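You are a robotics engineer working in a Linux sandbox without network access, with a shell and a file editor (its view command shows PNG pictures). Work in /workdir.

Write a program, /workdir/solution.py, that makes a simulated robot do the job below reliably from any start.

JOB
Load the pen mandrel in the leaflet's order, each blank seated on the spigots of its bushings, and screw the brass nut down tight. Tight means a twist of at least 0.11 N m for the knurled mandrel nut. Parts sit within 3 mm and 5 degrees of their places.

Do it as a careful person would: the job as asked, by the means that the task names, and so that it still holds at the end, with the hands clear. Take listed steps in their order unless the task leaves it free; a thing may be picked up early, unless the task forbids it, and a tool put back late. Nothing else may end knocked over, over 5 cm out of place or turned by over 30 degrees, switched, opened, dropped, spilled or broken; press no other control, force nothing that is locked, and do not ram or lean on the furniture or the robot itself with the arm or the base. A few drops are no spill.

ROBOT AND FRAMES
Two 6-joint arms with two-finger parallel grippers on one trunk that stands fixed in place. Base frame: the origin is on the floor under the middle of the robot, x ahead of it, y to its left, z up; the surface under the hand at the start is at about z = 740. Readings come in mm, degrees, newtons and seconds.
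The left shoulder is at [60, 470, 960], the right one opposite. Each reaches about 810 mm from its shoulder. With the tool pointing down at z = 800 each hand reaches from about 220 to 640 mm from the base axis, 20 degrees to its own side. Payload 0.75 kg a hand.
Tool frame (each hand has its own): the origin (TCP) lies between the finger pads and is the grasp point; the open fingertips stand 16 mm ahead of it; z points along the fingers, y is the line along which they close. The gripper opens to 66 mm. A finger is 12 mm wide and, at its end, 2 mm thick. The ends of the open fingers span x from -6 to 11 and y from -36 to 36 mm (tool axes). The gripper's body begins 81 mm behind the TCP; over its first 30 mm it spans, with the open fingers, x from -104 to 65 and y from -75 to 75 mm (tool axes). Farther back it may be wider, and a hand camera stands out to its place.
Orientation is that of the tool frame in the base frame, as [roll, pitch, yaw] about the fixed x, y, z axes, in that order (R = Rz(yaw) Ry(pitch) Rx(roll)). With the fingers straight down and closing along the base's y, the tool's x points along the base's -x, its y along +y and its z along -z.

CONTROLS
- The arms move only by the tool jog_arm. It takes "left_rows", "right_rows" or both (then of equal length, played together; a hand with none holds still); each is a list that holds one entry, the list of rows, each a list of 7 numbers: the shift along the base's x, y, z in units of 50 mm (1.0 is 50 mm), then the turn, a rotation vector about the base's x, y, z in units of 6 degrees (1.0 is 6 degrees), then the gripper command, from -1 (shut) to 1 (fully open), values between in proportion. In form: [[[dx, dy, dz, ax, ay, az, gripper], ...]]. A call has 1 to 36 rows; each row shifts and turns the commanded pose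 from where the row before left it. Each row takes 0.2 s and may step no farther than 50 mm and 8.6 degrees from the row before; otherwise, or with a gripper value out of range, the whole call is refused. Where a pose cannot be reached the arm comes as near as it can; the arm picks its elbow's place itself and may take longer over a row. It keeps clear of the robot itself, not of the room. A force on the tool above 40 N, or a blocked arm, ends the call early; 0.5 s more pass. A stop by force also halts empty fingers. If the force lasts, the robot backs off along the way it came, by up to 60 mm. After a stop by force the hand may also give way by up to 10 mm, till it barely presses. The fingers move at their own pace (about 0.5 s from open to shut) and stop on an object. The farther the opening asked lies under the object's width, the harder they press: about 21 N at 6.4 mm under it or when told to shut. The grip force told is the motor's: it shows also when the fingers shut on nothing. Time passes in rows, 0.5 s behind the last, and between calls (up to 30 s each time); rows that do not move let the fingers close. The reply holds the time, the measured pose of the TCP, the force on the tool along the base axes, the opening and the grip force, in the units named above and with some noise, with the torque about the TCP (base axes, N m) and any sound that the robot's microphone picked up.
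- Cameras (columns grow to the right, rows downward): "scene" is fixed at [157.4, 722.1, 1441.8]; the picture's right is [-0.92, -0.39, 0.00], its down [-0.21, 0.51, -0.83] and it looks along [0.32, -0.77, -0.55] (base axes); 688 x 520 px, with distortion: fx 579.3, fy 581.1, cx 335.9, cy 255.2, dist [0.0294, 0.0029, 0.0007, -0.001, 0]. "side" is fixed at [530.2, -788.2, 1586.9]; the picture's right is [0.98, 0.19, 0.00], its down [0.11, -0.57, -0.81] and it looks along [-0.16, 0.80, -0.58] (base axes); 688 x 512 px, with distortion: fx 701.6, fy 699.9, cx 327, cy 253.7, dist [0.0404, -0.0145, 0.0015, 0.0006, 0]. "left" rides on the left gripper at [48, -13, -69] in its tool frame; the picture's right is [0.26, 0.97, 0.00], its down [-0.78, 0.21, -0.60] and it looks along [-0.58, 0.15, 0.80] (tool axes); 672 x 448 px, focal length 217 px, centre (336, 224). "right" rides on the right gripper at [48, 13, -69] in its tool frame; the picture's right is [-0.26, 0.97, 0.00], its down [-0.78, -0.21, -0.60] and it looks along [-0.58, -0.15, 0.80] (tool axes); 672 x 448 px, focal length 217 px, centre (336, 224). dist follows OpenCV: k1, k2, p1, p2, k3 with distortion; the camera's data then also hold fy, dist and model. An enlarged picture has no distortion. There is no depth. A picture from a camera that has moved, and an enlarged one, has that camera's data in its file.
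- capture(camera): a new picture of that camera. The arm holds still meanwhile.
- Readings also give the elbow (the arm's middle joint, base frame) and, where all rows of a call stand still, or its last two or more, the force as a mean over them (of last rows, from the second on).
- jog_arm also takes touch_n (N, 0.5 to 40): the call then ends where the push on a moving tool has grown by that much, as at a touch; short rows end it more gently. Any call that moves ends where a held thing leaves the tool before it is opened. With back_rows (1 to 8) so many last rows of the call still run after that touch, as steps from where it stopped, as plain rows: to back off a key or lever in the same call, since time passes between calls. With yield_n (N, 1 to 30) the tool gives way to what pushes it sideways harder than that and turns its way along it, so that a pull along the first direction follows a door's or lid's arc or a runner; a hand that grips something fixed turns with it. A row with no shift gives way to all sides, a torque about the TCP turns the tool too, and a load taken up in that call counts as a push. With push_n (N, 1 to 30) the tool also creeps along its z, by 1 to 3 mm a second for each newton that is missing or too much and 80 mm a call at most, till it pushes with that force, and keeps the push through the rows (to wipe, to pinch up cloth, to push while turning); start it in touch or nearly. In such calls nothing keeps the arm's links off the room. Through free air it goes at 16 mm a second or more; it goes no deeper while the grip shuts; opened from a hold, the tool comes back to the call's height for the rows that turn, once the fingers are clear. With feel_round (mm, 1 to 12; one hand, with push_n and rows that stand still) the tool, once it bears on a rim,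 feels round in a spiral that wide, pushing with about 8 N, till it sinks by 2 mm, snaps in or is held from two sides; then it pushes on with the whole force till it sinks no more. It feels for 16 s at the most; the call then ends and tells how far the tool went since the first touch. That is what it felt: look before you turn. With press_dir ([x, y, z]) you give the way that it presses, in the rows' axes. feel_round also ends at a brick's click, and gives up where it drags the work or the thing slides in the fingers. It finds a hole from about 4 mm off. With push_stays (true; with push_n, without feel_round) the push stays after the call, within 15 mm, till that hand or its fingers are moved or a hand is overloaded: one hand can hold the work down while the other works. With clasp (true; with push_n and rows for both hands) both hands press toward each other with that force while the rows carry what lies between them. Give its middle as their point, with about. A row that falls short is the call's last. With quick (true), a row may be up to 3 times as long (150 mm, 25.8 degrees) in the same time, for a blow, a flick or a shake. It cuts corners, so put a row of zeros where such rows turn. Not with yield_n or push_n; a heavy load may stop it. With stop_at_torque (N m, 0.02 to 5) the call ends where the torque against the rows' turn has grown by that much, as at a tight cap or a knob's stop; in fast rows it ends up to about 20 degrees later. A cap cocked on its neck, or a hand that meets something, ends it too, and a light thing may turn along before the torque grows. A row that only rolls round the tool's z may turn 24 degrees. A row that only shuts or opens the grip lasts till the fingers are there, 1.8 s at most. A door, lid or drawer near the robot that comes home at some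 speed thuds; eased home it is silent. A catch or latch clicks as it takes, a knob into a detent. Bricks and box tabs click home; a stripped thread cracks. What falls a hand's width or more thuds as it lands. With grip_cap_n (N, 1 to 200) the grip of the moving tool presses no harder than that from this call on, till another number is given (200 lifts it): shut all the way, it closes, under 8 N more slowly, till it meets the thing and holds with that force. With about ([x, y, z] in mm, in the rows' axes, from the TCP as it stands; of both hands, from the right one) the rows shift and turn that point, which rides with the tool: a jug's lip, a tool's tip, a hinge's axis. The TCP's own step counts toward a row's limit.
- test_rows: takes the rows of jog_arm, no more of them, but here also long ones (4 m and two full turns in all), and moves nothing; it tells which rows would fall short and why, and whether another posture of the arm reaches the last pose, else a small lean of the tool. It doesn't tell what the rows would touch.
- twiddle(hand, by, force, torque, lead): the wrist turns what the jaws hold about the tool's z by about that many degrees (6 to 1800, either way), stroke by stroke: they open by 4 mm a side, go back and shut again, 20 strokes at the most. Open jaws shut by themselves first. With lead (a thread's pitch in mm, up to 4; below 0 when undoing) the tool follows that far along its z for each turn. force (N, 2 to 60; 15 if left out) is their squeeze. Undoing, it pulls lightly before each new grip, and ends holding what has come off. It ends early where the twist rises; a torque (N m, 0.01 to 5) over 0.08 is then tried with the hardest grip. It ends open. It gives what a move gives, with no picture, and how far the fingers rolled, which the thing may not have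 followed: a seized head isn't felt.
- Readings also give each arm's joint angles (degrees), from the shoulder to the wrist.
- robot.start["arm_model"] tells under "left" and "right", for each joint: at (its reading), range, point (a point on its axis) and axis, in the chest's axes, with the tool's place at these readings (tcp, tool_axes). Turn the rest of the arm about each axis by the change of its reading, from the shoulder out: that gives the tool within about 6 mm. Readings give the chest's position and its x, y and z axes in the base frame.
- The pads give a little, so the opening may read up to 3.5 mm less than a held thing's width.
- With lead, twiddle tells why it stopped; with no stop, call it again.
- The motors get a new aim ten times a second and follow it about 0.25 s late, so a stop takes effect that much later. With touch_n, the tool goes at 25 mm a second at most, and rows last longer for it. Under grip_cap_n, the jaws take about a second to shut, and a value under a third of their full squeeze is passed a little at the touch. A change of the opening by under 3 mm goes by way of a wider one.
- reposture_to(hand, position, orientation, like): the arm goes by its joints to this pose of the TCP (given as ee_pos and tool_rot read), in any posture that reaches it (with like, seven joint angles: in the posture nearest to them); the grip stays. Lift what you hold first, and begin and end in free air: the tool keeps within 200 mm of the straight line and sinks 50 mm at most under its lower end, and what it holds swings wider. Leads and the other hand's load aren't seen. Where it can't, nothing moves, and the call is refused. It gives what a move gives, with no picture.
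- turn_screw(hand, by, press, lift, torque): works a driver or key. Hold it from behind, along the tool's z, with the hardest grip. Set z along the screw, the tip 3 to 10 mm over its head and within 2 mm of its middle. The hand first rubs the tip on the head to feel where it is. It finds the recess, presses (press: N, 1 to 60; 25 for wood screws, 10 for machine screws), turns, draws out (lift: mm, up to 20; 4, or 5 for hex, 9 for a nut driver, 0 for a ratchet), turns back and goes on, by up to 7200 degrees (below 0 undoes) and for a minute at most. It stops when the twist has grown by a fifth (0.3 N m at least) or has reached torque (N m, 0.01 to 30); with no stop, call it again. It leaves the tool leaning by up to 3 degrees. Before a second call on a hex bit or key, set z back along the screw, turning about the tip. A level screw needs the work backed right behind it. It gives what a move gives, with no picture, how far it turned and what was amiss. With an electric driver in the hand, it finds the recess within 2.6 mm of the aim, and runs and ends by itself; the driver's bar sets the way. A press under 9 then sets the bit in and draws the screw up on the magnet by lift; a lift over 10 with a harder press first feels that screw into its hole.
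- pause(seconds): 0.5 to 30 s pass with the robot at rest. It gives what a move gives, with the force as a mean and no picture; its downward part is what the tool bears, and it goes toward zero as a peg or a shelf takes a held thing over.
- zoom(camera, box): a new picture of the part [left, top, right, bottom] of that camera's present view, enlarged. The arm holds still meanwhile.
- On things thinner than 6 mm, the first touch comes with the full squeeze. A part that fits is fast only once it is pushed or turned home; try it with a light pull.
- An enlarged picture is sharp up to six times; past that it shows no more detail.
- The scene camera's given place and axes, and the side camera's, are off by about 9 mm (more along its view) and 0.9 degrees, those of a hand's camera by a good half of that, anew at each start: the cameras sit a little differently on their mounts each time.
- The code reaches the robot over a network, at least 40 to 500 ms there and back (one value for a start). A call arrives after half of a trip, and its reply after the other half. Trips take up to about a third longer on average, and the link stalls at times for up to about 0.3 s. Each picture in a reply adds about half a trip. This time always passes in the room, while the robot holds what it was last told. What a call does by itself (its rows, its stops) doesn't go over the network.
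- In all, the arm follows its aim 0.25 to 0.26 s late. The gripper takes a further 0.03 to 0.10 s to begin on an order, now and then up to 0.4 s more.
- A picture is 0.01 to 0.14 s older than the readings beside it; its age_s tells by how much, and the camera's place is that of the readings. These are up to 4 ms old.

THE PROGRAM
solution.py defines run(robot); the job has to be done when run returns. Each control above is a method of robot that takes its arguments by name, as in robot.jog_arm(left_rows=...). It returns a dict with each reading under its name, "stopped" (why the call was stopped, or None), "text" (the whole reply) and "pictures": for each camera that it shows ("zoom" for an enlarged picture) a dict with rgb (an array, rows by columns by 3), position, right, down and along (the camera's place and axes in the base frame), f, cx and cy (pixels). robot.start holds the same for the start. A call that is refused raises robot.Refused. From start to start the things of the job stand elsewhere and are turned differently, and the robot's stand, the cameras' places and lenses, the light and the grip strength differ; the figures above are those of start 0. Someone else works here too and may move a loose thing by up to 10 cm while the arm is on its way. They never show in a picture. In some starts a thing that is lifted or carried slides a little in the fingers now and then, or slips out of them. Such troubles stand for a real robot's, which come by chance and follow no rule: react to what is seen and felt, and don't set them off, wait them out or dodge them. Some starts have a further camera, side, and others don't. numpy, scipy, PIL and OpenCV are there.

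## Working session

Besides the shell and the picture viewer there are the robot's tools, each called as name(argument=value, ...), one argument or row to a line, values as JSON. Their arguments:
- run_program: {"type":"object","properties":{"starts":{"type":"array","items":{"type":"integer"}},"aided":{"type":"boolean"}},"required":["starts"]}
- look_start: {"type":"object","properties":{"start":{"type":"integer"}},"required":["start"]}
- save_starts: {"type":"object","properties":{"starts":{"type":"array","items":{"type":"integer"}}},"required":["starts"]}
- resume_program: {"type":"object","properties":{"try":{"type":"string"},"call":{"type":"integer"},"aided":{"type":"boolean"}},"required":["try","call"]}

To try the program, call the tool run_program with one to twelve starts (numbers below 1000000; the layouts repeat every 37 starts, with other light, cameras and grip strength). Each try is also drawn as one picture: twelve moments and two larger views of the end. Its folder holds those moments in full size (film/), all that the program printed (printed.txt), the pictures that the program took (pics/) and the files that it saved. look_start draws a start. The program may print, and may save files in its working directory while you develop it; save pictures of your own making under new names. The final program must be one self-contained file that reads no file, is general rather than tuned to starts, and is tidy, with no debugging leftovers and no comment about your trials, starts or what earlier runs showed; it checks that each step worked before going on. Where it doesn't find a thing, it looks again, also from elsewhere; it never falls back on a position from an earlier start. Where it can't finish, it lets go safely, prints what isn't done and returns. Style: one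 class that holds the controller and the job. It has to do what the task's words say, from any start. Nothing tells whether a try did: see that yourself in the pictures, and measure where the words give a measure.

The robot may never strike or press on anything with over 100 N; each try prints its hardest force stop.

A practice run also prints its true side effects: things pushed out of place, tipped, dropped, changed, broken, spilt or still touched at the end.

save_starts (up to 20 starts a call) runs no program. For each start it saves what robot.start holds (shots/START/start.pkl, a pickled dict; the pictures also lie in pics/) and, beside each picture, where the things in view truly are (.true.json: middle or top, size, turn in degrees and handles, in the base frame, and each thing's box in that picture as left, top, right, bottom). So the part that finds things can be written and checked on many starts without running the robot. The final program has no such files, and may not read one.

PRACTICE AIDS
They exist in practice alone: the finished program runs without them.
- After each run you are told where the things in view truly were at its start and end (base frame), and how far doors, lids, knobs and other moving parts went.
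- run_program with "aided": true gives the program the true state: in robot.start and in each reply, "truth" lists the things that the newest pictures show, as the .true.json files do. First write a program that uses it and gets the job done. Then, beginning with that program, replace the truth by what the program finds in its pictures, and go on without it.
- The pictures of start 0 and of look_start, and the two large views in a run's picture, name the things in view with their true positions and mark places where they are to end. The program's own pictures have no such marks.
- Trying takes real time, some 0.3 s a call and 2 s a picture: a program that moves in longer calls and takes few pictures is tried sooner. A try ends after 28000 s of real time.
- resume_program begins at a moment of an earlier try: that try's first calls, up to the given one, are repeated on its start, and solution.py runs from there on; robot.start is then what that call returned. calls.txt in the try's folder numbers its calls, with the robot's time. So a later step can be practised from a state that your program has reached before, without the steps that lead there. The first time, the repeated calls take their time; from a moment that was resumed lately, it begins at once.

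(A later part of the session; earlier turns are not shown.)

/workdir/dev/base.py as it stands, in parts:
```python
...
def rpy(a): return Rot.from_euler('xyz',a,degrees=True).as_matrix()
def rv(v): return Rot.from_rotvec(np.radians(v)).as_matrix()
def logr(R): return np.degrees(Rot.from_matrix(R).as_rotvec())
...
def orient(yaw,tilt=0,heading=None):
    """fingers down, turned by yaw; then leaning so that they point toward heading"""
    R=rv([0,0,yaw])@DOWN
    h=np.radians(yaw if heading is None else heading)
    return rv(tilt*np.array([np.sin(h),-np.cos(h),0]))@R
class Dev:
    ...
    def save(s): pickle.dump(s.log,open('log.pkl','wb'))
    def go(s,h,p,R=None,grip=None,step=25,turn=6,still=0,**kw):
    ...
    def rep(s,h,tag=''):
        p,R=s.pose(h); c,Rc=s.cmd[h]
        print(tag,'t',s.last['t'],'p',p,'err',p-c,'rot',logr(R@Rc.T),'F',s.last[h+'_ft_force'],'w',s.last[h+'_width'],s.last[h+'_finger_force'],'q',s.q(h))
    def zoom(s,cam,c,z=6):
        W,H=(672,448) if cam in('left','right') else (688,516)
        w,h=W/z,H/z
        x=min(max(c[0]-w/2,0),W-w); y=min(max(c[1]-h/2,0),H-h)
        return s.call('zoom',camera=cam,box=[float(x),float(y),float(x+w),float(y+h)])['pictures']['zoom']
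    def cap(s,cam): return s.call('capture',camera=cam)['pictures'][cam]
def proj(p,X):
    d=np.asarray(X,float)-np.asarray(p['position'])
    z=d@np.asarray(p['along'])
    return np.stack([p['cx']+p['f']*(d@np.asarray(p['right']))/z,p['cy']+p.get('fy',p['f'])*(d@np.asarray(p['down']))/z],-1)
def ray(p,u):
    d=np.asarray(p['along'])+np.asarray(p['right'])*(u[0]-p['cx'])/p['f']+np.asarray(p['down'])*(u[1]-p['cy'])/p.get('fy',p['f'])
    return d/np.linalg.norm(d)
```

run_program(
  starts=[12],
)

```text
start 12: the program ran to its end; ended at 40 s after 46 calls; force stops 0; side effects: none; picture: runs/004_start12/film.png
truly, at the start (base frame, mm): black spacer middle [237.0, 337.0, 747.0], turned 49.0 degrees; end bushing middle [440.0, 340.0, 749.0], turned 84.0 degrees; purple pen blank middle [420.0, 39.0, 766.0], turned -43.0 degrees; middle bushing middle [344.0, 54.0, 752.0], turned -23.0 degrees; yellow pen blank middle [328.0, 208.0, 762.0], turned 137.0 degrees; end bushing middle [407.0, -30.0, 767.0], turned -90.0 degrees; black spacer middle [346.0, -78.0, 747.0], turned -5.0 degrees; nylon washer middle [311.0, -30.0, 768.0], turned -90.0 degrees; knurled mandrel nut middle [403.0, -112.0, 748.0], turned -109.0 degrees; maple peg middle [273.0, -203.0, 784.0], turned -90.0 degrees; maple peg middle [328.0, -203.0, 784.0], turned -90.0 degrees; maple peg middle [383.0, -203.0, 784.0], turned -90.0 degrees; right peg board middle [383.0, -30.0, 760.0], turned -90.0 degrees; left peg board middle [383.0, 270.0, 760.0], turned -90.0 degrees; maple peg middle [273.0, -257.0, 784.0], turned -90.0 degrees; maple peg middle [328.0, -257.0, 784.0], turned -90.0 degrees
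truly, at the end (base frame, mm): black spacer middle [237.0, 337.0, 747.0], turned 49.0 degrees; end bushing middle [440.0, 340.0, 749.0], turned 84.0 degrees; purple pen blank middle [420.0, 39.0, 766.0], turned -43.0 degrees; middle bushing middle [344.0, 54.0, 752.0], turned -23.0 degrees; yellow pen blank middle [328.0, 208.0, 762.0], turned 137.0 degrees; end bushing middle [407.0, -30.0, 767.0], turned -90.0 degrees; black spacer middle [346.0, -78.0, 747.0], turned -5.0 degrees; nylon washer middle [311.0, -30.0, 768.0], turned -90.0 degrees; knurled mandrel nut middle [403.0, -112.0, 748.0], turned -109.0 degrees; left peg board middle [383.0, 270.0, 760.0], turned -90.0 degrees; right peg board middle [383.0, -30.0, 760.0], turned -90.0 degrees; maple peg middle [273.0, -203.0, 784.0], turned -90.0 degrees; maple peg middle [328.0, -203.0, 784.0], turned -90.0 degrees; maple peg middle [383.0, -203.0, 784.0], turned -90.0 degrees; leaflet middle [660.0, 169.0, 873.0], turned -89.0 degrees; maple peg middle [273.0, -257.0, 784.0], turned -90.0 degrees
 [46.7 12.2  0.  82.3  0.9 86.3  1.8]
ax1 -2 t 27.0 p [ 345.6  162.5 1018.8] err [-0.4  4.5 -1.2] rot [-0.07  1.06  0.3 ] F [-4.4, 4.8, -1.6] w 65.9 0.0 q [46.7 12.4  0.  81.7  0.9 86.5  1.9]
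ax1 -2 t 27.8 p [ 345.5  161.4 1018.2] err [-0.5  5.4 -1.8] rot [-0.07  1.06  0.3 ] F [-4.0, 5.3, -1.6] w 65.9 0.1 q [46.8 12.6  0.  81.6  0.9 86.6  2. ]
ax2 1 t 28.7 p [ 345.3  161.  1018.7] err [-0.7  5.  -2.3] rot [-0.    1.13  0.31] F [-3.7, 5.8, -3.2] w 65.9 0.0 q [46.9 12.7  0.  81.4  0.9 86.8  2.1]
ax2 1 t 29.5 p [ 345.   160.9 1020. ] err [-1.   4.9 -2. ] rot [-0.    1.13  0.31] F [-3.7, 4.6, -1.8] w 65.9 0.0 q [46.9 12.7  0.  81.1  0.9 87.1  2.1]
ax2 1 t 30.4 p [ 345.   160.9 1020.4] err [-1.   4.9 -2.6] rot [-0.    1.13  0.31] F [-4.2, 6.0, -3.0] w 65.9 0.0 q [46.9 12.7  0.  81.   0.9 87.1  2.1]
ax2 1 t 31.2 p [ 345.1  160.8 1021.6] err [-0.9  4.8 -2.4] rot [-0.    1.13  0.31] F [-4.5, 4.9, -2.3] w 65.9 0.0 q [46.9 12.7  0.  80.8  0.9 87.4  2.1]
ax2 2 t 32.0 p [ 345.7  159.9 1024.5] err [-0.3  3.9 -1.5] rot [-0.07  1.06  0.3 ] F [-4.2, 6.1, -1.9] w 65.9 0.0 q [46.9 12.8  0.  80.1  0.9 87.8  2.1]
ax2 2 t 32.9 p [ 345.1  160.1 1025.5] err [-0.9  4.1 -2.5] rot [0.07 1.2  0.31] F [-2.9, 5.7, -3.1] w 65.9 0.2 q [47.  12.8  0.  79.9  0.9 88.2  2.2]
ax2 -1 t 33.8 p [ 345.4  159.7 1026.6] err [-0.6  3.7 -0.4] rot [-0.07  1.06  0.3 ] F [-2.6, 4.2, -1.3] w 65.9 0.0 q [47.  12.8  0.  79.7  0.9 88.2  2.2]
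ax2 -1 t 34.6 p [ 346.6  158.4 1026.5] err [0.6 2.4 0.5] rot [-0.43  0.85  0.3 ] F [1.5, 0.4, 2.5] w 65.9 0.1 q [47.  12.8  0.  79.7  0.9 87.8  2.2]
ax2 -1 t 35.4 p [ 346.6  158.1 1025.8] err [0.6 2.1 0.8] rot [-0.43  0.85  0.3 ] F [-1.3, 3.3, 0.0] w 65.9 0.0 q [47.  12.9  0.  79.8  0.9 87.7  2.2]
ax2 -1 t 36.3 p [ 346.3  157.7 1025.4] err [0.3 1.7 1.4] rot [-0.43  0.85  0.3 ] F [1.4, -0.5, 1.6] w 65.9 0.1 q [47.1 12.9  0.  79.8  0.9 87.6  2.3]
ax2 -2 t 37.1 p [ 346.8  157.1 1025. ] err [0.8 1.1 3. ] rot [-0.57  0.71  0.3 ] F [0.7, -0.1, 2.9] w 65.9 0.1 q [47.1 12.9  0.  79.8  0.9 87.4  2.3]
ax2 -2 t 38.1 p [ 346.8  157.1 1023.3] err [0.8 1.1 3.3] rot [-0.57  0.71  0.3 ] F [1.1, 0.2, 2.7] w 65.9 0.0 q [47.1 12.9  0.  80.2  0.9 87.   2.3]
ax2 -2 t 38.9 p [ 346.6  157.2 1020.7] err [0.6 1.2 2.7] rot [-0.57  0.71  0.3 ] F [0.0, -0.8, 2.2] w 65.9 0.1 q [47.1 12.9  0.  80.6  0.9 86.6  2.3]
ax2 -2 t 39.8 p [ 346.6  157.1 1018.2] err [0.6 1.1 2.2] rot [-0.57  0.71  0.3 ] F [0.8, -1.2, 1.7] w 65.9 0.1 q [47.1 13.   0.  81.   0.9 86.1  2.3]
34.48991274833679
35.573546171188354
```

```bash
cd /workdir; head -58 runs/004_start12/printed.txt | cut -c1-190; ls runs/004_start12 runs/004_start12/pics
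```

```text
/workdir/runs/004_start12 ['.link', 'solution.py', 'printed.txt', 'pics'] True 2
start t 0.0 p [ 297.7  192.7 1093.5] err [0. 0. 0.] rot [0. 0. 0.] F [-0.4, 0.3, -0.1] w 65.9 0.0 q [49.4  2.3  0.  80.9  0.  98.  49.3]
a t 2.3 p [ 346.2  161.7 1017.4] err [-3.8  1.7 -2.6] rot [0.14 0.85 0.3 ] F [-6.4, 3.9, -2.1] w 65.9 0.1 q [46.9 12.7  0.  81.6  0.5 86.4  2.1]
t: 2.3
left_ee_pos: [346.2, 161.7, 1017.4]
left_tool_rot: [-179.5, -0.7, 135.3]
left_ft_force: [-6.4, 3.9, -2.1]
left_torque: [0.07, 0.02, 0.08]
left_width: 65.9
left_finger_force: 0.1
left_joint angles: [46.9, 12.7, 0.0, 81.6, 0.5, 86.4, 2.1]
left_elbow: [144.5, 379.3, 1240.1]
right_ee_pos: [284.1, -50.5, 1091.1]
right_tool_rot: [-178.9, -0.6, -179.6]
right_ft_force: [2.4, 4.9, 2.6]
right_torque: [-0.07, -0.01, -0.01]
right_width: 66.2
right_finger_force: 0.0
right_joint angles: [61.9, 28.6, 0.0, 42.8, 0.0, 109.9, 61.4]
right_elbow: [153.5, -296.8, 1194.6]
left joints allow a turn about the tool's z of: [170.0, -170.0]
chest position: [-0.1, 0.0, 960.1]
chest axes: [[1.0, 0.0, 0.0], [0.0, 1.0, 0.0], [0.0, 0.0, 1.0]]
[] 1.7221055030822754
still t 3.2 p [ 346.5  161.6 1017.5] err [-3.5  1.6 -2.5] rot [0.07 0.78 0.2 ] F [-5.0, 5.1, -1.9] w 65.9 0.1 q [46.8 12.7  0.  81.6  0.5 86.3  2. ]
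still t 4.0 p [ 346.6  161.5 1017.5] err [-3.4  1.5 -2.5] rot [0.07 0.78 0.2 ] F [-4.8, 4.0, -1.6] w 65.9 0.0 q [46.8 12.7  0.  81.6  0.5 86.3  2. ]
ax0 1 t 4.9 p [ 347.6  161.2 1017.6] err [-3.4  1.2 -2.4] rot [-0.    0.71  0.2 ] F [-5.7, 4.2, -1.5] w 65.9 0.1 q [46.8 12.8  0.  81.4  0.5 86.3  1.9]
ax0 1 t 5.7 p [ 347.7  161.1 1017.7] err [-4.3  1.1 -2.3] rot [-0.    0.71  0.2 ] F [-5.4, 4.8, -2.3] w 65.9 0.1 q [46.8 12.8  0.  81.4  0.5 86.3  1.9]
ax0 1 t 6.5 p [ 348.4  161.6 1018.6] err [-4.6  1.6 -1.4] rot [-0.    0.71  0.2 ] F [-5.0, 4.2, -1.7] w 65.9 0.1 q [46.7 12.8  0.  81.2  0.5 86.5  1.8]
ax0 1 t 7.4 p [ 350.4  161.6 1018.6] err [-3.6  1.6 -1.4] rot [-0.    0.71  0.2 ] F [-5.4, 5.4, -3.6] w 65.9 0.1 q [46.5 13.1  0.  80.8  0.5 86.6  1.6]
ax0 2 t 8.2 p [ 352.1  161.4 1018.8] err [-3.9  1.4 -1.2] rot [-0.    0.71  0.2 ] F [-5.3, 4.7, -2.5] w 65.9 0.0 q [46.3 13.4  0.  80.4  0.5 86.8  1.5]
ax0 2 t 9.1 p [ 352.7  160.7 1018.9] err [-5.3  0.7 -1.1] rot [-0.    0.71  0.2 ] F [-5.6, 5.3, -2.4] w 65.9 0.1 q [46.3 13.5  0.  80.1  0.5 86.9  1.4]
ax0 -1 t 9.9 p [ 352.9  160.7 1018.9] err [-4.1  0.7 -1.1] rot [-0.07  0.64  0.2 ] F [-3.2, 3.0, -0.2] w 65.9 0.0 q [46.3 13.5  0.  80.1  0.5 86.9  1.4]
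ax0 -1 t 10.8 p [ 352.9  160.7 1018.9] err [-3.1  0.7 -1.1] rot [-0.07  0.64  0.2 ] F [-3.0, 2.9, -1.7] w 65.9 0.1 q [46.3 13.5  0.  80.1  0.5 86.9  1.4]
ax0 -1 t 11.8 p [ 353.1  160.3 1018.9] err [-1.9  0.3 -1.1] rot [-0.21  0.64  0.2 ] F [0.3, -1.3, 0.8] w 65.9 0.0 q [46.3 13.5  0.  80.1  0.6 86.8  1.4]
ax0 -1 t 12.7 p [ 352.2  160.2 1018.9] err [-1.8  0.2 -1.1] rot [-0.21  0.92  0.2 ] F [1.4, -1.8, 1.2] w 65.9 0.0 q [46.3 13.6  0.  80.1  0.8 86.9  1.4]
ax0 -2 t 13.5 p [ 351.3  161.2 1016.7] err [-0.7  1.2 -3.3] rot [0.07 1.2  0.21] F [4.5, -4.5, 2.0] w 65.9 0.1 q [46.3 13.5  0.  80.5  0.8 86.8  1.4]
ax0 -2 t 14.3 p [ 350.8  161.9 1016. ] err [ 0.8  1.9 -4. ] rot [0.14 1.27 0.21] F [4.4, -5.3, 2.3] w 65.9 0.1 q [46.3 13.5  0.  80.7  0.8 86.8  1.4]
ax0 -2 t 15.2 p [ 350.1  162.5 1014.6] err [ 2.1  2.5 -5.4] rot [0.35 1.49 0.31] F [5.8, -5.6, 1.8] w 65.9 0.0 q [46.3 13.5  0.  81.   0.8 86.8  1.5]
ax0 -2 t 16.0 p [ 347.7  162.6 1014.7] err [ 1.7  2.6 -5.3] rot [0.28 1.41 0.31] F [5.6, -5.3, 1.8] w 65.9 0.2 q [46.5 13.2  0.  81.4  0.8 86.7  1.7]
ax1 1 t 16.9 p [ 347.6  162.4 1014.6] err [ 1.6  1.4 -5.4] rot [0.28 1.41 0.31] F [6.2, -5.8, 2.4] w 65.9 0.1 q [46.5 13.2  0.  81.4  0.8 86.6  1.7]
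ax1 1 t 17.7 p [ 347.1  162.7 1013.9] err [ 1.1  0.7 -6.1] rot [0.35 1.49 0.31] F [6.9, -4.8, 0.8] w 65.9 0.1 q [46.6 13.1  0.  81.7  0.8 86.5  1.7]
ax1 1 t 18.6 p [ 346.1  163.3 1014.1] err [ 0.1  0.3 -5.9] rot [0.35 1.49 0.31] F [5.8, -6.4, 1.1] w 65.9 0.1 q [46.6 12.9  0.  82.   0.8 86.4  1.7]
ax1 1 t 19.4 p [ 346.1  163.6 1013.3] err [ 0.1 -0.4 -6.7] rot [0.35 1.49 0.31] F [5.1, -6.3, 1.7] w 65.9 0.0 q [46.6 12.9  0.  82.2  0.8 86.3  1.7]
ax1 2 t 20.2 p [ 344.9  165.  1014. ] err [-1.1 -1.  -6. ] rot [0.35 1.49 0.21] F [5.2, -5.5, 2.4] w 65.9 0.0 q [46.6 12.5  0.  82.6  0.8 86.2  1.6]
ax1 2 t 21.1 p [ 344.7  165.9 1013.8] err [-1.3 -2.1 -6.2] rot [0.28 1.41 0.11] F [5.8, -6.8, 1.3] w 65.9 0.0 q [46.5 12.3  0.  82.9  0.8 86.1  1.5]
ax1 -1 t 21.9 p [ 344.6  166.2 1014.4] err [-1.4 -0.8 -5.6] rot [0.28 1.41 0.11] F [6.0, -5.7, 1.1] w 65.9 0.0 q [46.5 12.2  0.  82.9  0.8 86.1  1.5]
ax1 -1 t 22.8 p [ 344.3  166.6 1014.4] err [-1.7  0.6 -5.6] rot [0.35 1.49 0.11] F [0.6, -1.1, -1.4] w 65.9 0.0 q [46.5 12.2  0.  82.9  0.8 86.2  1.5]
ax1 -1 t 23.6 p [ 344.3  166.6 1014.6] err [-1.7  1.6 -5.4] rot [0.35 1.49 0.11] F [1.4, -1.6, -1.0] w 65.9 0.0 q [46.5 12.2  0.  82.9  0.8 86.2  1.5]
ax1 -1 t 24.5 p [ 344.3  166.5 1014.7] err [-1.7  2.5 -5.3] rot [0.35 1.49 0.11] F [-1.7, 1.5, -3.1] w 65.9 0.1 q [46.5 12.2  0.  82.9  0.9 86.2  1.5]
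ax1 -2 t 25.3 p [ 344.7  165.8 1015.8] err [-1.3  3.8 -4.2] rot [0.21 1.34 0.31] F [-1.9, 4.3, -2.8] w 65.9 0.0 q [46.5 12.2  0.  82.7  0.9 86.2  1.7]
ax1 -2 t 26.2 p [ 344.7  164.2 1017.6] err [-1.3  4.2 -2.4] rot [-0.07  1.06  0.3 ] F [-4.7, 5.8, -3.6] w 65.9 0.0 q [46.7 12.2  0.  82.3  0.9 86.3  1.8]
ax1 -2 t 27.0 p [ 345.6  162.5 1018.8] err [-0.4  4.5 -1.2] rot [-0.07  1.06  0.3 ] F [-4.4, 4.8, -1.6] w 65.9 0.0 q [46.7 12.4  0.  81.7  0.9 86.5  1.9]
ax1 -2 t 27.8 p [ 345.5  161.4 1018.2] err [-0.5  5.4 -1.8] rot [-0.07  1.06  0.3 ] F [-4.0, 5.3, -1.6] w 65.9 0.1 q [46.8 12.6  0.  81.6  0.9 86.6  2. ]
ax2 1 t 28.7 p [ 345.3  161.  1018.7] err [-0.7  5.  -2.3] rot [-0.    1.13  0.31] F [-3.7, 5.8, -3.2] w 65.9 0.0 q [46.9 12.7  0.  81.4  0.9 86.8  2.1]
ax2 1 t 29.5 p [ 345.   160.9 1020. ] err [-1.   4.9 -2. ] rot [-0.    1.13  0.31] F [-3.7, 4.6, -1.8] w 65.9 0.0 q [46.9 12.7  0.  81.1  0.9 87.1  2.1]
ax2 1 t 30.4 p [ 345.   160.9 1020.4] err [-1.   4.9 -2.6] rot [-0.    1.13  0.31] F [-4.2, 6.0, -3.0] w 65.9 0.0 q [46.9 12.7  0.  81.   0.9 87.1  2.1]
ax2 1 t 31.2 p [ 345.1  160.8 1021.6] err [-0.9  4.8 -2.4] rot [-0.    1.13  0.31] F [-4.5, 4.9, -2.3] w 65.9 0.0 q [46.9 12.7  0.  80.8  0.9 87.4  2.1]
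runs/004_start12:
calls.txt
film
film.png
log.pkl
pics
printed.txt
solution.py

runs/004_start12/pics:
000_left.json
000_left.png
000_right.json
000_right.png
000_scene.json
000_scene.png
000_side.json
000_side.png
053_left.json
053_left.png
```

```bash
cd /workdir; python3 -c "
import cv2,numpy as np
a=cv2.imread('runs/004_start12/pics/053_left.png'); b=cv2.imread('runs/004_start12/pics/000_scene.png'); c=cv2.imread('runs/004_start12/pics/000_side.png')
print(a.shape,b.shape,c.shape)
H=max(i.shape[0] for i in (a,b,c))
cv2.imwrite('m.png',np.hstack([cv2.copyMakeBorder(i,0,H-i.shape[0],0,0,0) for i in (a,b,c)]))
"
```

```text
(448, 672, 3) (520, 688, 3) (512, 688, 3)
```

View /workdir/m.png

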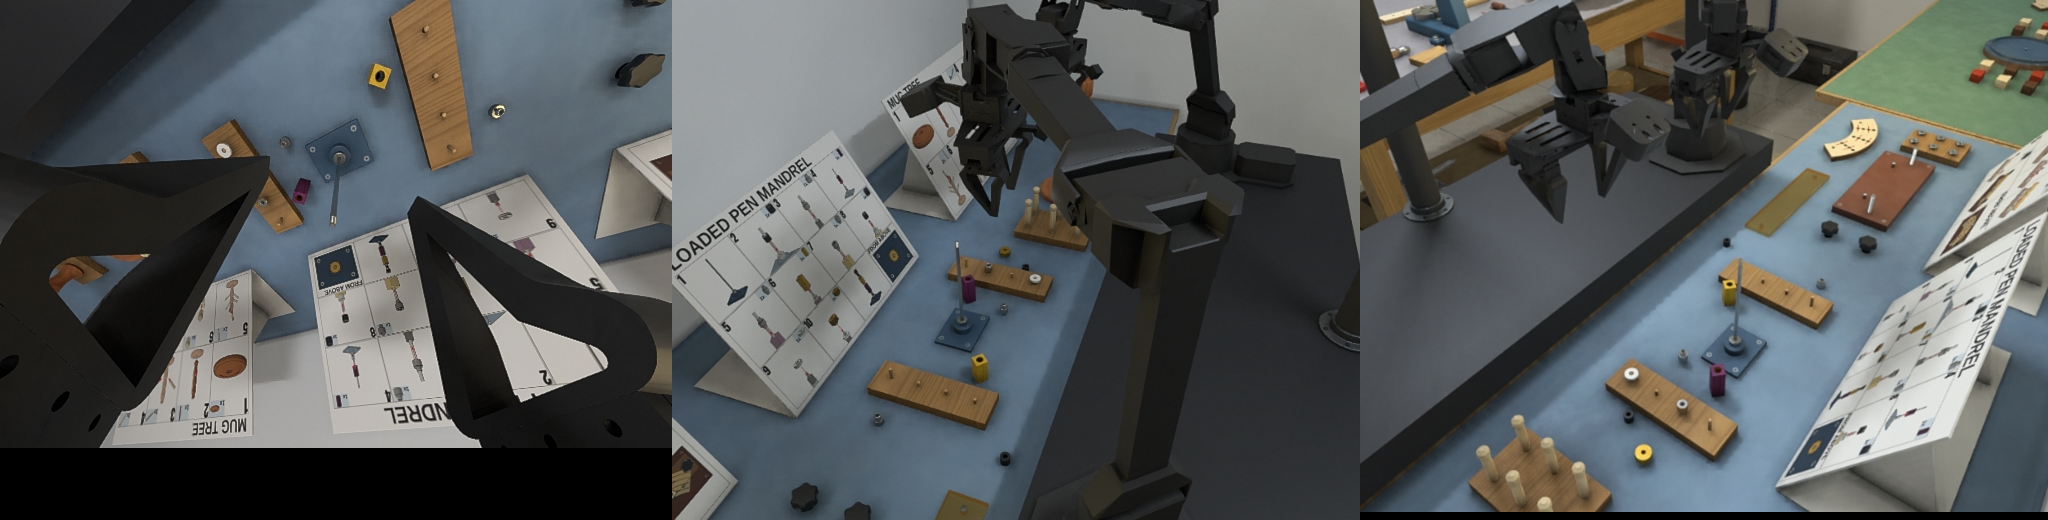

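```bash
cd /workdir; cat >> dev/base.py <<'E'
def undist(p,u):
    if 'dist' not in p: return u
    K=np.array([[p['f'],0,p['cx']],[0,p['fy'],p['cy']],[0,0,1]])
    return cv2.undistortPoints(np.array([[u]],float),K,np.array(p['dist']),P=K)[0,0]
def tri(obs):
    A=np.zeros((3,3)); b=np.zeros(3)
    for p,u in obs:
        d=ray(p,undist(p,u)); M=np.eye(3)-np.outer(d,d); A+=M; b+=M@np.asarray(p['position'])
    return np.linalg.solve(A,b)
E
python3 -c "
import sys; sys.path.insert(0,'dev')
from base import *
P=pickle.load(open('shots/12/start.pkl','rb'))['pictures']
print(tri([(P['scene'],(285,241)),(P['side'],(380,260))]))
print(tri([(P['scene'],(290,319)),(P['side'],(376,341))]))
print(tri([(P['scene'],(363,278)),(P['side'],(271,373))]))
"
cat > solution.py <<'E'
import sys,os,time
sys.path.insert(0,'/workdir/dev')
from base import *
def run(robot):
    d=Dev(robot); h='left'
    d.go('right',[250,-330,1100])
    d.go(h,[330,190,1000],orient(-47,45)); d.rep(h,'a')
    d.go(h,[350,160,930],orient(-47,45)); d.rep(h,'a')
    p=d.cap(h)
    for z in (945,915,885):
        d.zoom(h,proj(p,[383,120,z]),3)
    d.go(h,[330,140,850],orient(-30,45)); d.rep(h,'a')
    p=d.cap(h)
    d.zoom(h,proj(p,[383,120,765]),2.5)
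    for t in d.truth:
        if any(w in t['name'] for w in ('middle','purple','washer','nut','bushing')):
            u=proj(p,t['centre']); print(t['name'],u)
            if 0<u[0]<672 and 0<u[1]<448: d.zoom(h,u,6)
    d.save()
E
```

```text
[400.94 118.64 935.55]
[402.68 119.77 763.43]
[312.57 -29.31 765.64]
```

run_program(
  starts=[12],
  aided=true,
)

```text
start 12: the program ran to its end; ended at 11 s after 15 calls; force stops 0; side effects: none; picture: runs/005_start12/film.png
truly, at the start (base frame, mm): black spacer middle [237.0, 337.0, 747.0], turned 49.0 degrees; end bushing middle [440.0, 340.0, 749.0], turned 84.0 degrees; purple pen blank middle [420.0, 39.0, 766.0], turned -43.0 degrees; middle bushing middle [344.0, 54.0, 752.0], turned -23.0 degrees; yellow pen blank middle [328.0, 208.0, 762.0], turned 137.0 degrees; end bushing middle [407.0, -30.0, 767.0], turned -90.0 degrees; black spacer middle [346.0, -78.0, 747.0], turned -5.0 degrees; nylon washer middle [311.0, -30.0, 768.0], turned -90.0 degrees; knurled mandrel nut middle [403.0, -112.0, 748.0], turned -109.0 degrees; maple peg middle [273.0, -203.0, 784.0], turned -90.0 degrees; maple peg middle [328.0, -203.0, 784.0], turned -90.0 degrees; maple peg middle [383.0, -203.0, 784.0], turned -90.0 degrees; right peg board middle [383.0, -30.0, 760.0], turned -90.0 degrees; left peg board middle [383.0, 270.0, 760.0], turned -90.0 degrees; maple peg middle [273.0, -257.0, 784.0], turned -90.0 degrees; maple peg middle [328.0, -257.0, 784.0], turned -90.0 degrees
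truly, at the end (base frame, mm): black spacer middle [237.0, 337.0, 747.0], turned 49.0 degrees; end bushing middle [440.0, 340.0, 749.0], turned 84.0 degrees; purple pen blank middle [420.0, 39.0, 766.0], turned -43.0 degrees; middle bushing middle [344.0, 54.0, 752.0], turned -23.0 degrees; yellow pen blank middle [328.0, 208.0, 762.0], turned 137.0 degrees; end bushing middle [407.0, -30.0, 767.0], turned -90.0 degrees; black spacer middle [346.0, -78.0, 747.0], turned -5.0 degrees; nylon washer middle [311.0, -30.0, 768.0], turned -90.0 degrees; knurled mandrel nut middle [403.0, -112.0, 748.0], turned -109.0 degrees; left peg board middle [383.0, 270.0, 760.0], turned -90.0 degrees; right peg board middle [383.0, -30.0, 760.0], turned -90.0 degrees; leaflet middle [660.0, 169.0, 873.0], turned -89.0 degrees; maple peg middle [273.0, -257.0, 784.0], turned -90.0 degrees; maple peg middle [328.0, -257.0, 784.0], turned -90.0 degrees; maple peg middle [273.0, -203.0, 784.0], turned -90.0 degrees; maple peg middle [328.0, -203.0, 784.0], turned -90.0 degrees
a t 5.9 p [327.4 190.7 997.2] err [-2.6  0.7 -2.8] rot [ 0.15  1.01 -0.83] F [2.6, -4.5, 0.1] w 65.9 0.0 q [ 45.  -16.    0.  130.5   6.6  21.5  -7.8]
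a t 7.3 p [347.  167.2 931.6] err [-3.   7.2  1.6] rot [-0.34  0.65 -0.31] F [-1.0, 1.0, 2.2] w 65.9 0.1 q [ 45.8  -3.    0.  132.1  14.1   6.3 -14.7]
a t 9.4 p [346.5 162.9 921.9] err [16.5 22.9 71.9] rot [ -0.79   0.72 -14.46] F [0.4, -0.5, 3.3] w 65.9 0.0 q [ 47.7  -1.2   0.  132.4 -22.1   4.3  25.1]
end bushing [ 916.23 -115.28]
purple pen blank [308.1   95.58]
middle bushing [263.89   6.62]
end bushing [259.98 104.01]
nylon washer [170.16  30.55]
knurled mandrel nut [226.57 104.88]
```

```bash
cd /workdir; cat > dev/mont.py <<'E'
import sys,cv2,numpy as np,glob
def mont(ims,cols=3,w=672,out='/workdir/m.png',labels=None):
    o=[]
    h=max(int(i.shape[0]*w/i.shape[1]) for i in ims)
    for k,i in enumerate(ims):
        i=cv2.resize(i,(w,int(i.shape[0]*w/i.shape[1])),interpolation=cv2.INTER_AREA if w<i.shape[1] else cv2.INTER_CUBIC)
        i=cv2.copyMakeBorder(i,0,h-i.shape[0],0,0,0)
        if labels: cv2.putText(i,str(labels[k]),(4,16),0,0.55,(0,255,255),1,cv2.LINE_AA)
        o.append(i)
    while len(o)%cols: o.append(o[0]*0)
    cv2.imwrite(out,np.vstack([np.hstack(o[i:i+cols]) for i in range(0,len(o),cols)]))
if __name__=='__main__':
    cols=int(sys.argv[1]); w=int(sys.argv[2]); fs=sys.argv[3:]
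    mont([cv2.imread(f) for f in fs],cols,w,labels=[f.split('/')[-1][:-4] for f in fs])
E
python3 dev/mont.py 3 672 $(ls runs/005_start12/pics/*.png | grep -v 000_); python3 -c "
import pickle
for l in pickle.load(open('runs/005_start12/log.pkl','rb')):
    if l[0]=='jog_arm': print([x for x in l[2]['text'].split('\n') if not x.startswith(('left_','right_','chest'))])
"
```

```text
['t: 3.0', "right joints allow a turn about the tool's z of: [140.0, -210.0]"]
['t: 5.9', "left joints allow a turn about the tool's z of: [160.0, -180.0]"]
['t: 7.3', "left joints allow a turn about the tool's z of: [170.0, -200.0]"]
['t: 9.4', "left hand out of reach, approached as far as the arm can: row 1 (row 1: the arm can't take that pose from this posture; short by 8.0 mm and 2.0 degrees)", "left joints allow a turn about the tool's z of: [220.0, -160.0]"]
```

View /workdir/m.png

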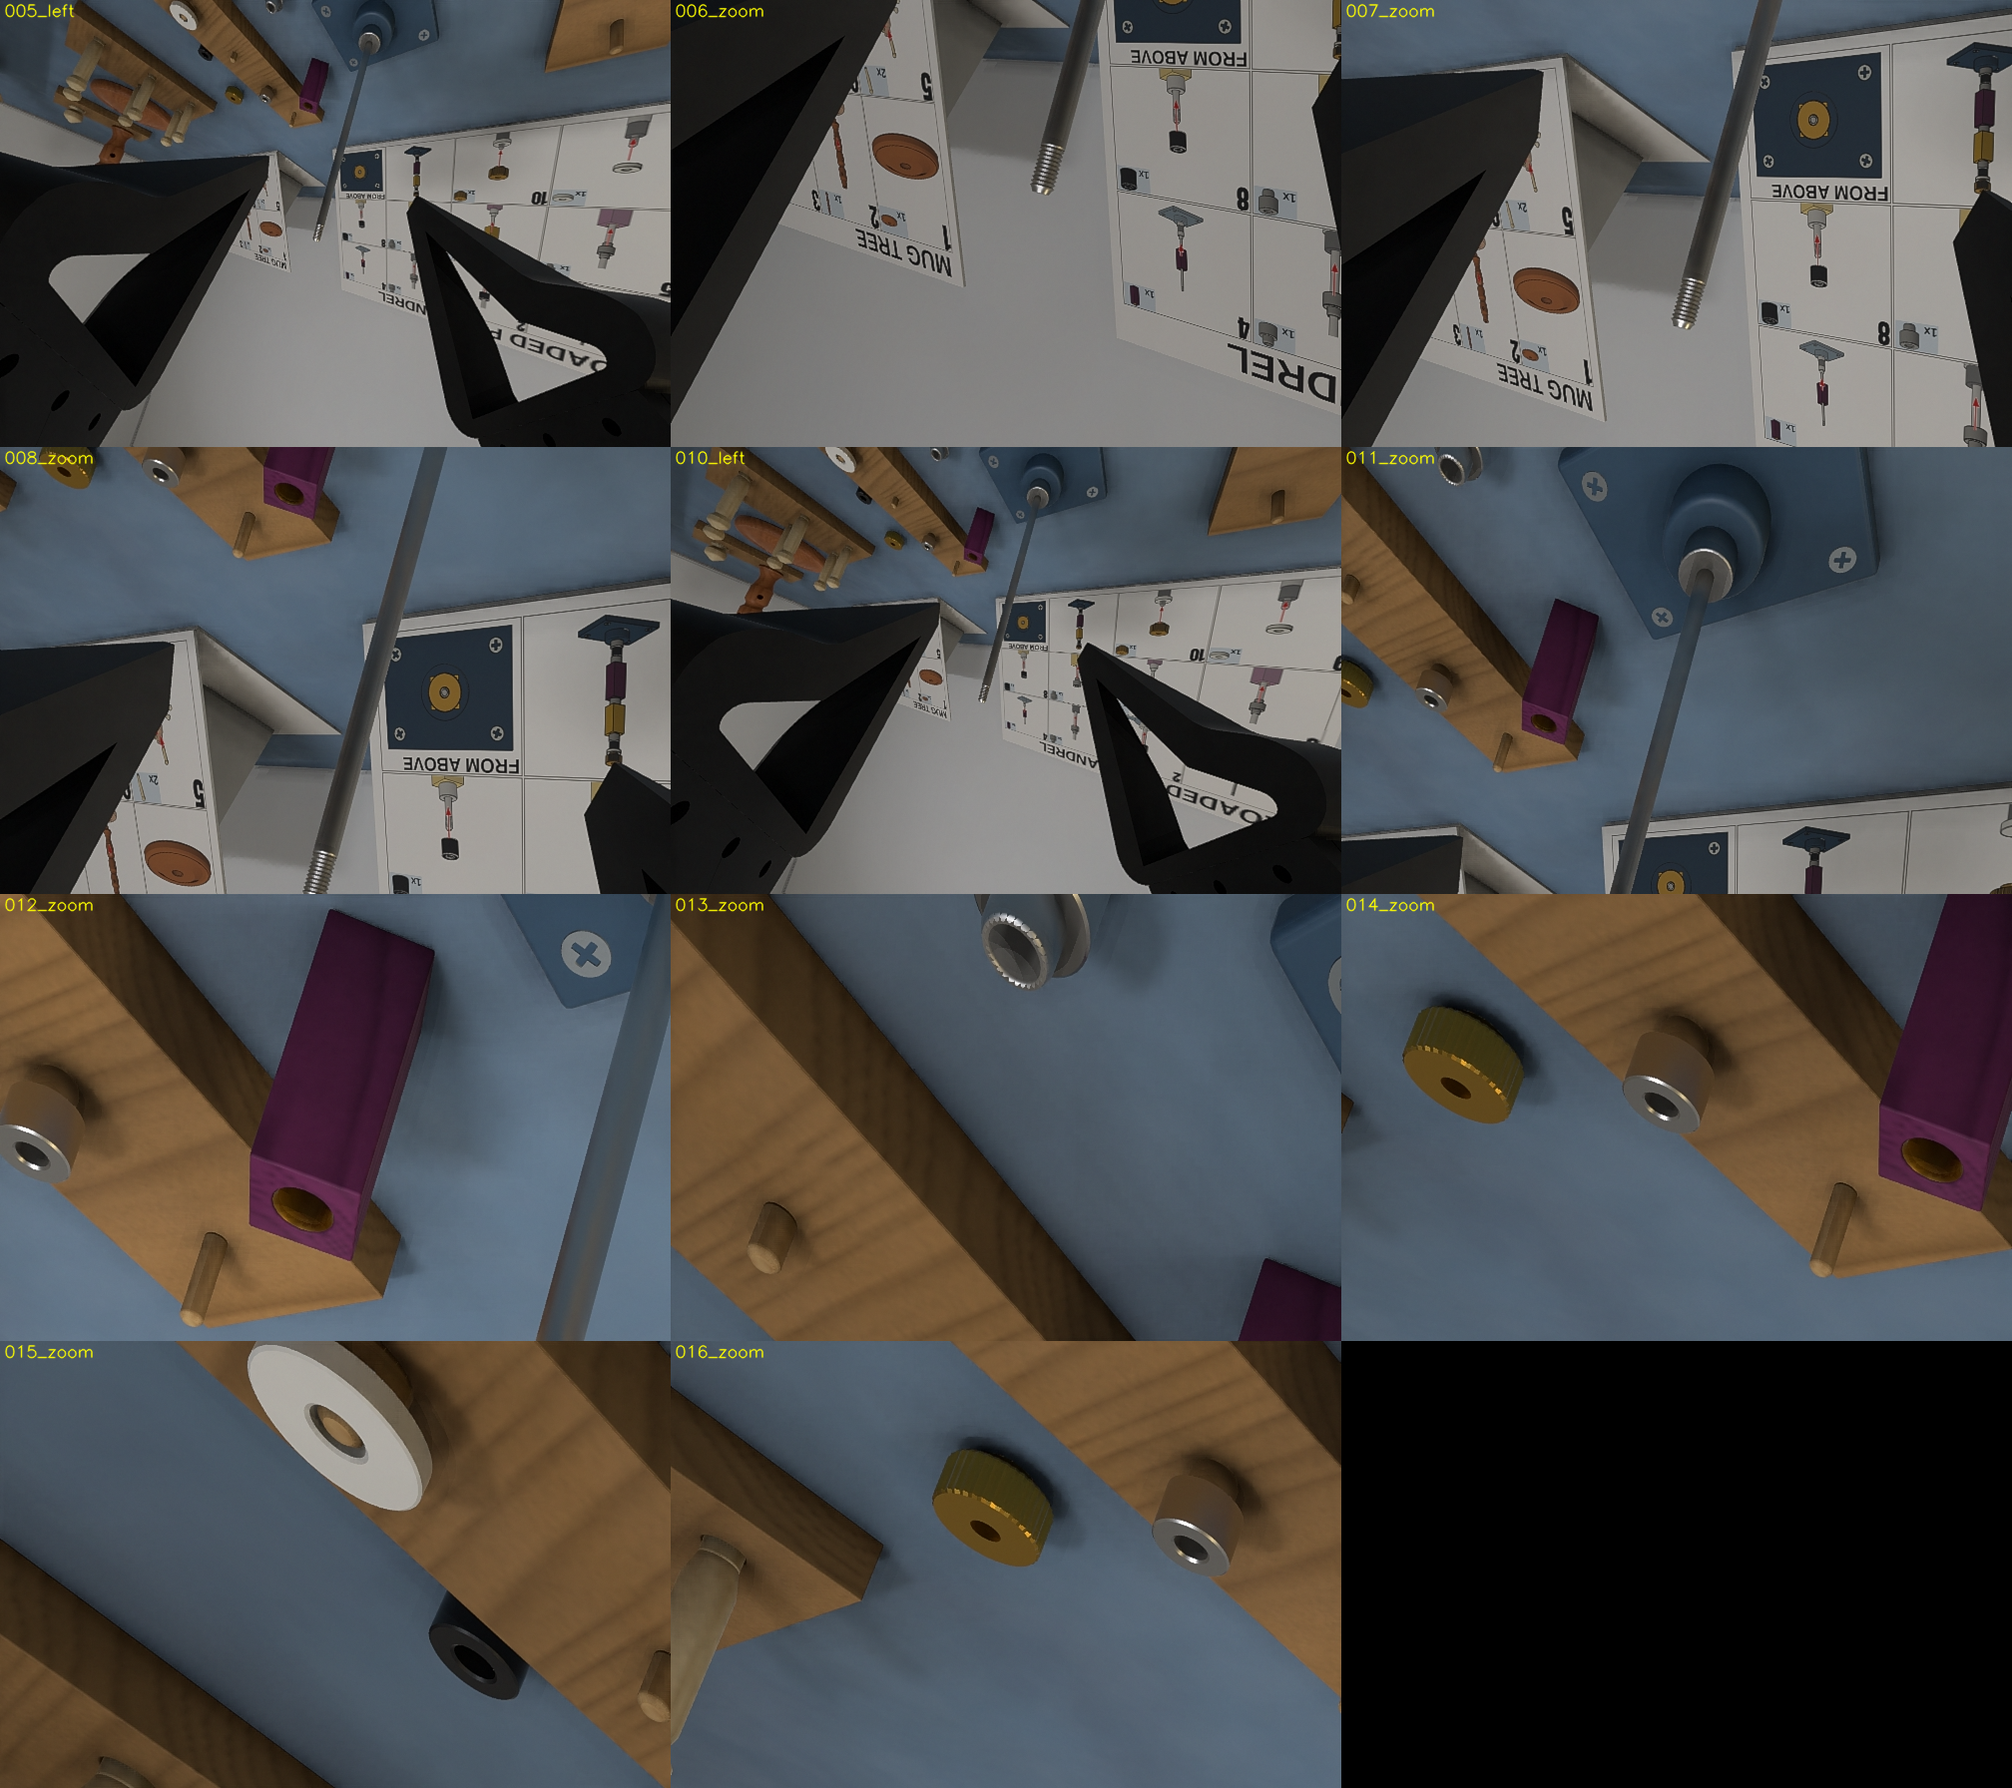

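```bash
cd /workdir; cat >> dev/base.py <<'E'
def Rx(a): return rv([a,0,0])
def Ry(a): return rv([0,a,0])
def Rz(a): return rv([0,0,a])
RT=np.array([[0,0,1.],[0,1,0],[-1,0,0]])
SG={'left':-1,'right':1}
def q6(h,q7): return np.array([q7[0]*SG[h],q7[1],q7[3],q7[4]*SG[h],q7[5],q7[6]*SG[h]])
def fk(h,q):
    B=Rz(q[0]); F=B@Ry(q[1]+q[2]-90)
    w=np.array([60,-470*SG[h],960.])+B@Ry(q[1])@[59.55,0,300]+F@[300,0,0]
    R=F@Rx(q[3])@Ry(q[4])@Rx(q[5])@RT
    return w+199.7*R[:,2],R
def ik(h,p,R,like=None):
    w=np.asarray(p)-199.7*R[:,2]-[60,-470*SG[h],960.]
    q0=np.degrees(np.arctan2(w[1],w[0])); r=np.hypot(w[0],w[1]); L1=np.hypot(59.55,300); D=np.hypot(r,w[2])
    c=(D*D-L1*L1-9e4)/(600*L1)
    if abs(c)>1: return None
    e=np.arccos(c); a0=np.arctan2(59.55,300)
    a=np.arctan2(r,w[2])-np.arctan2(300*np.sin(e),L1+300*np.cos(e))
    q1=np.degrees(a-a0); q2=np.degrees(e+a0)
    M=(Rz(q0)@Ry(q1+q2-90)).T@R@RT.T
    q4=np.degrees(np.arccos(np.clip(M[0,0],-1,1)))
    q3=np.degrees(np.arctan2(M[1,0],-M[2,0])); q5=np.degrees(np.arctan2(M[0,1],M[0,2]))
    return np.array([q0,q1,q2,q3,q4,q5])
E
python3 -c "
import sys; sys.path.insert(0,'dev')
from base import *
for l in pickle.load(open('runs/005_start12/log.pkl','rb')):
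    if l[0]=='jog_arm':
      for h in ('left','right'):
        r=l[2]; q=q6(h,r[h+'_joint angles']); p,R=fk(h,q); print(p-r[h+'_ee_pos'],logr(R@rpy(r[h+'_tool_rot']).T), ik(h,r[h+'_ee_pos'],rpy(r[h+'_tool_rot']))-q)
"
cat > solution.py <<'E'
import sys,os,time
sys.path.insert(0,'/workdir/dev')
from base import *
def run(robot):
    d=Dev(robot)
    rng=np.random.default_rng(1)
    for h in('left','right'):
        o='right' if h=='left' else 'left'; sg=-SG[h]
        d.go(o,[250,-400*sg,1120],orient(0))
        n=0
        while n<26:
            p=np.array([rng.uniform(250,500),sg*rng.uniform(-50,380),rng.uniform(1000,1060)])
            hd=np.degrees(np.arctan2(p[1]-470*sg,p[0]-60))
            R=orient(hd*0.5+rng.uniform(-50,50),rng.choice([0,0,15,30]),hd+rng.uniform(-40,40))
            q=ik(h,p,R)
            if q is None or q[2]<30 or q[4]<25 or q[4]>120: continue
            low=p.copy(); low[2]=rng.uniform(850,920)
            ql=ik(h,low,R)
            d.go(h,p,R,step=40,turn=8); d.cap(h); n+=1
            if ql is not None and ql[4]>20 and np.hypot(p[0]-401,p[1]-119)>150 and p[1]>-120 and p[0]<420:
                d.go(h,low,step=40); d.cap(h); n+=1
                d.go(h,p,step=40)
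        d.save()
E
```

```text
[ 0.16  0.   -0.27] [0.07 0.01 0.02] [ 0.   -0.06  0.02 -0.04 -0.02  0.02]
[0.13 0.1  0.13] [0.05 0.08 0.03] [ 0.07 -0.06  0.07 -0.09 -0.05  0.09]
[-0.08  0.08 -0.03] [ 0.06 -0.03 -0.04] [ 0.01  0.01 -0.   -0.09 -0.03  0.02]
[-0.16 -0.01  0.32] [0.09 0.06 0.03] [ 0.07  0.02  0.05 -0.11 -0.06  0.08]
[ 0.04 -0.03  0.22] [ 0.07 -0.08 -0.06] [ 0.02  0.02  0.03 -0.52 -0.04  0.42]
[-0.38  0.03  0.01] [0.03 0.04 0.03] [-0.02  0.04 -0.03 -0.05 -0.03  0.  ]
[0.11 0.49 0.07] [0.1  0.02 0.06] [-0.03  0.05  0.01 -0.06 -0.15  0.05]
[-0.28  0.13  0.11] [0.03 0.04 0.03] [-0.02  0.01  0.01 -0.05 -0.04 -0.  ]
```

run_program(
  starts=[12,49],
)

```text
start 12: the program ran to its end; ended at 124 s after 115 calls; force stops 0; side effects: none; picture: runs/006_start12/film.png
truly, at the start (base frame, mm): black spacer middle [237.0, 337.0, 747.0], turned 49.0 degrees; end bushing middle [440.0, 340.0, 749.0], turned 84.0 degrees; purple pen blank middle [420.0, 39.0, 766.0], turned -43.0 degrees; middle bushing middle [344.0, 54.0, 752.0], turned -23.0 degrees; yellow pen blank middle [328.0, 208.0, 762.0], turned 137.0 degrees; end bushing middle [407.0, -30.0, 767.0], turned -90.0 degrees; black spacer middle [346.0, -78.0, 747.0], turned -5.0 degrees; nylon washer middle [311.0, -30.0, 768.0], turned -90.0 degrees; knurled mandrel nut middle [403.0, -112.0, 748.0], turned -109.0 degrees; maple peg middle [273.0, -203.0, 784.0], turned -90.0 degrees; maple peg middle [328.0, -203.0, 784.0], turned -90.0 degrees; maple peg middle [383.0, -203.0, 784.0], turned -90.0 degrees; right peg board middle [383.0, -30.0, 760.0], turned -90.0 degrees; left peg board middle [383.0, 270.0, 760.0], turned -90.0 degrees; maple peg middle [273.0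, -257.0, 784.0], turned -90.0 degrees; maple peg middle [328.0, -257.0, 784.0], turned -90.0 degrees
truly, at the end (base frame, mm): black spacer middle [237.0, 337.0, 747.0], turned 49.0 degrees; end bushing middle [440.0, 340.0, 749.0], turned 84.0 degrees; purple pen blank middle [420.0, 39.0, 766.0], turned -43.0 degrees; middle bushing middle [344.0, 54.0, 752.0], turned -23.0 degrees; yellow pen blank middle [328.0, 208.0, 762.0], turned 137.0 degrees; end bushing middle [407.0, -30.0, 767.0], turned -90.0 degrees; black spacer middle [346.0, -78.0, 747.0], turned -5.0 degrees; nylon washer middle [311.0, -30.0, 768.0], turned -90.0 degrees; knurled mandrel nut middle [403.0, -112.0, 748.0], turned -109.0 degrees; right peg board middle [383.0, -30.0, 760.0], turned -90.0 degrees; maple peg middle [383.0, -203.0, 784.0], turned -90.0 degrees; maple peg middle [328.0, -203.0, 784.0], turned -90.0 degrees; maple peg middle [273.0, -203.0, 784.0], turned -90.0 degrees; maple peg middle [383.0, -257.0, 784.0], turned -90.0 degrees; leaflet middle [660.0, 169.0, 873.0], turned -89.0 degrees; maple peg middle [328.0, -257.0, 784.0], turned -90.0 degrees

start 49: the program ran to its end; ended at 123 s after 115 calls; force stops 0; side effects: none; picture: runs/006_start49/film.png
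truly, at the start (base frame, mm): black spacer middle [237.0, 337.0, 747.0], turned 49.0 degrees; end bushing middle [440.0, 340.0, 749.0], turned 84.0 degrees; purple pen blank middle [420.0, 39.0, 766.0], turned -43.0 degrees; middle bushing middle [344.0, 54.0, 752.0], turned -23.0 degrees; yellow pen blank middle [328.0, 208.0, 762.0], turned 137.0 degrees; end bushing middle [407.0, -30.0, 767.0], turned -90.0 degrees; black spacer middle [346.0, -78.0, 747.0], turned -5.0 degrees; nylon washer middle [311.0, -30.0, 768.0], turned -90.0 degrees; knurled mandrel nut middle [403.0, -112.0, 748.0], turned -109.0 degrees; left peg board middle [383.0, 270.0, 760.0], turned -90.0 degrees; maple peg middle [273.0, -203.0, 784.0], turned -90.0 degrees; maple peg middle [328.0, -203.0, 784.0], turned -90.0 degrees; right peg board middle [383.0, -30.0, 760.0], turned -90.0 degrees; maple peg middle [383.0, -203.0, 784.0], turned -90.0 degrees; maple peg middle [273.0, -257.0, 784.0], turned -90.0 degrees; maple peg middle [328.0, -257.0, 784.0], turned -90.0 degrees
truly, at the end (base frame, mm): black spacer middle [237.0, 337.0, 747.0], turned 49.0 degrees; end bushing middle [440.0, 340.0, 749.0], turned 84.0 degrees; purple pen blank middle [420.0, 39.0, 766.0], turned -43.0 degrees; middle bushing middle [344.0, 54.0, 752.0], turned -23.0 degrees; yellow pen blank middle [328.0, 208.0, 762.0], turned 137.0 degrees; end bushing middle [407.0, -30.0, 767.0], turned -90.0 degrees; black spacer middle [346.0, -78.0, 747.0], turned -5.0 degrees; nylon washer middle [311.0, -30.0, 768.0], turned -90.0 degrees; knurled mandrel nut middle [403.0, -112.0, 748.0], turned -109.0 degrees; right peg board middle [383.0, -30.0, 760.0], turned -90.0 degrees; maple peg middle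 [383.0, -203.0, 784.0], turned -90.0 degrees; maple peg middle [328.0, -203.0, 784.0], turned -90.0 degrees; maple peg middle [273.0, -203.0, 784.0], turned -90.0 degrees; maple peg middle [383.0, -257.0, 784.0], turned -90.0 degrees; leaflet middle [660.0, 169.0, 873.0], turned -89.0 degrees; maple peg middle [328.0, -257.0, 784.0], turned -90.0 degrees
```

```bash
ls /workdir/runs; ls -l --time-style=full-iso /workdir/runs/00[67]*/solution.py /workdir/runs/00[67]*/film.png
```

```text
003_start4
004_start12
005_start12
006_start12
006_start49
-rw-r--r-- 1 agent agent 1241888 1970-01-01 00:00:00.000000000 +0000 /workdir/runs/006_start12/film.png
-rw-r--r-- 1 agent agent     987 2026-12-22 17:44:30.895559867 +0000 /workdir/runs/006_start12/solution.py
-rw-r--r-- 1 agent agent 1454401 1970-01-01 00:00:00.000000000 +0000 /workdir/runs/006_start49/film.png
-rw-r--r-- 1 agent agent     987 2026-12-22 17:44:32.508846853 +0000 /workdir/runs/006_start49/solution.py
```

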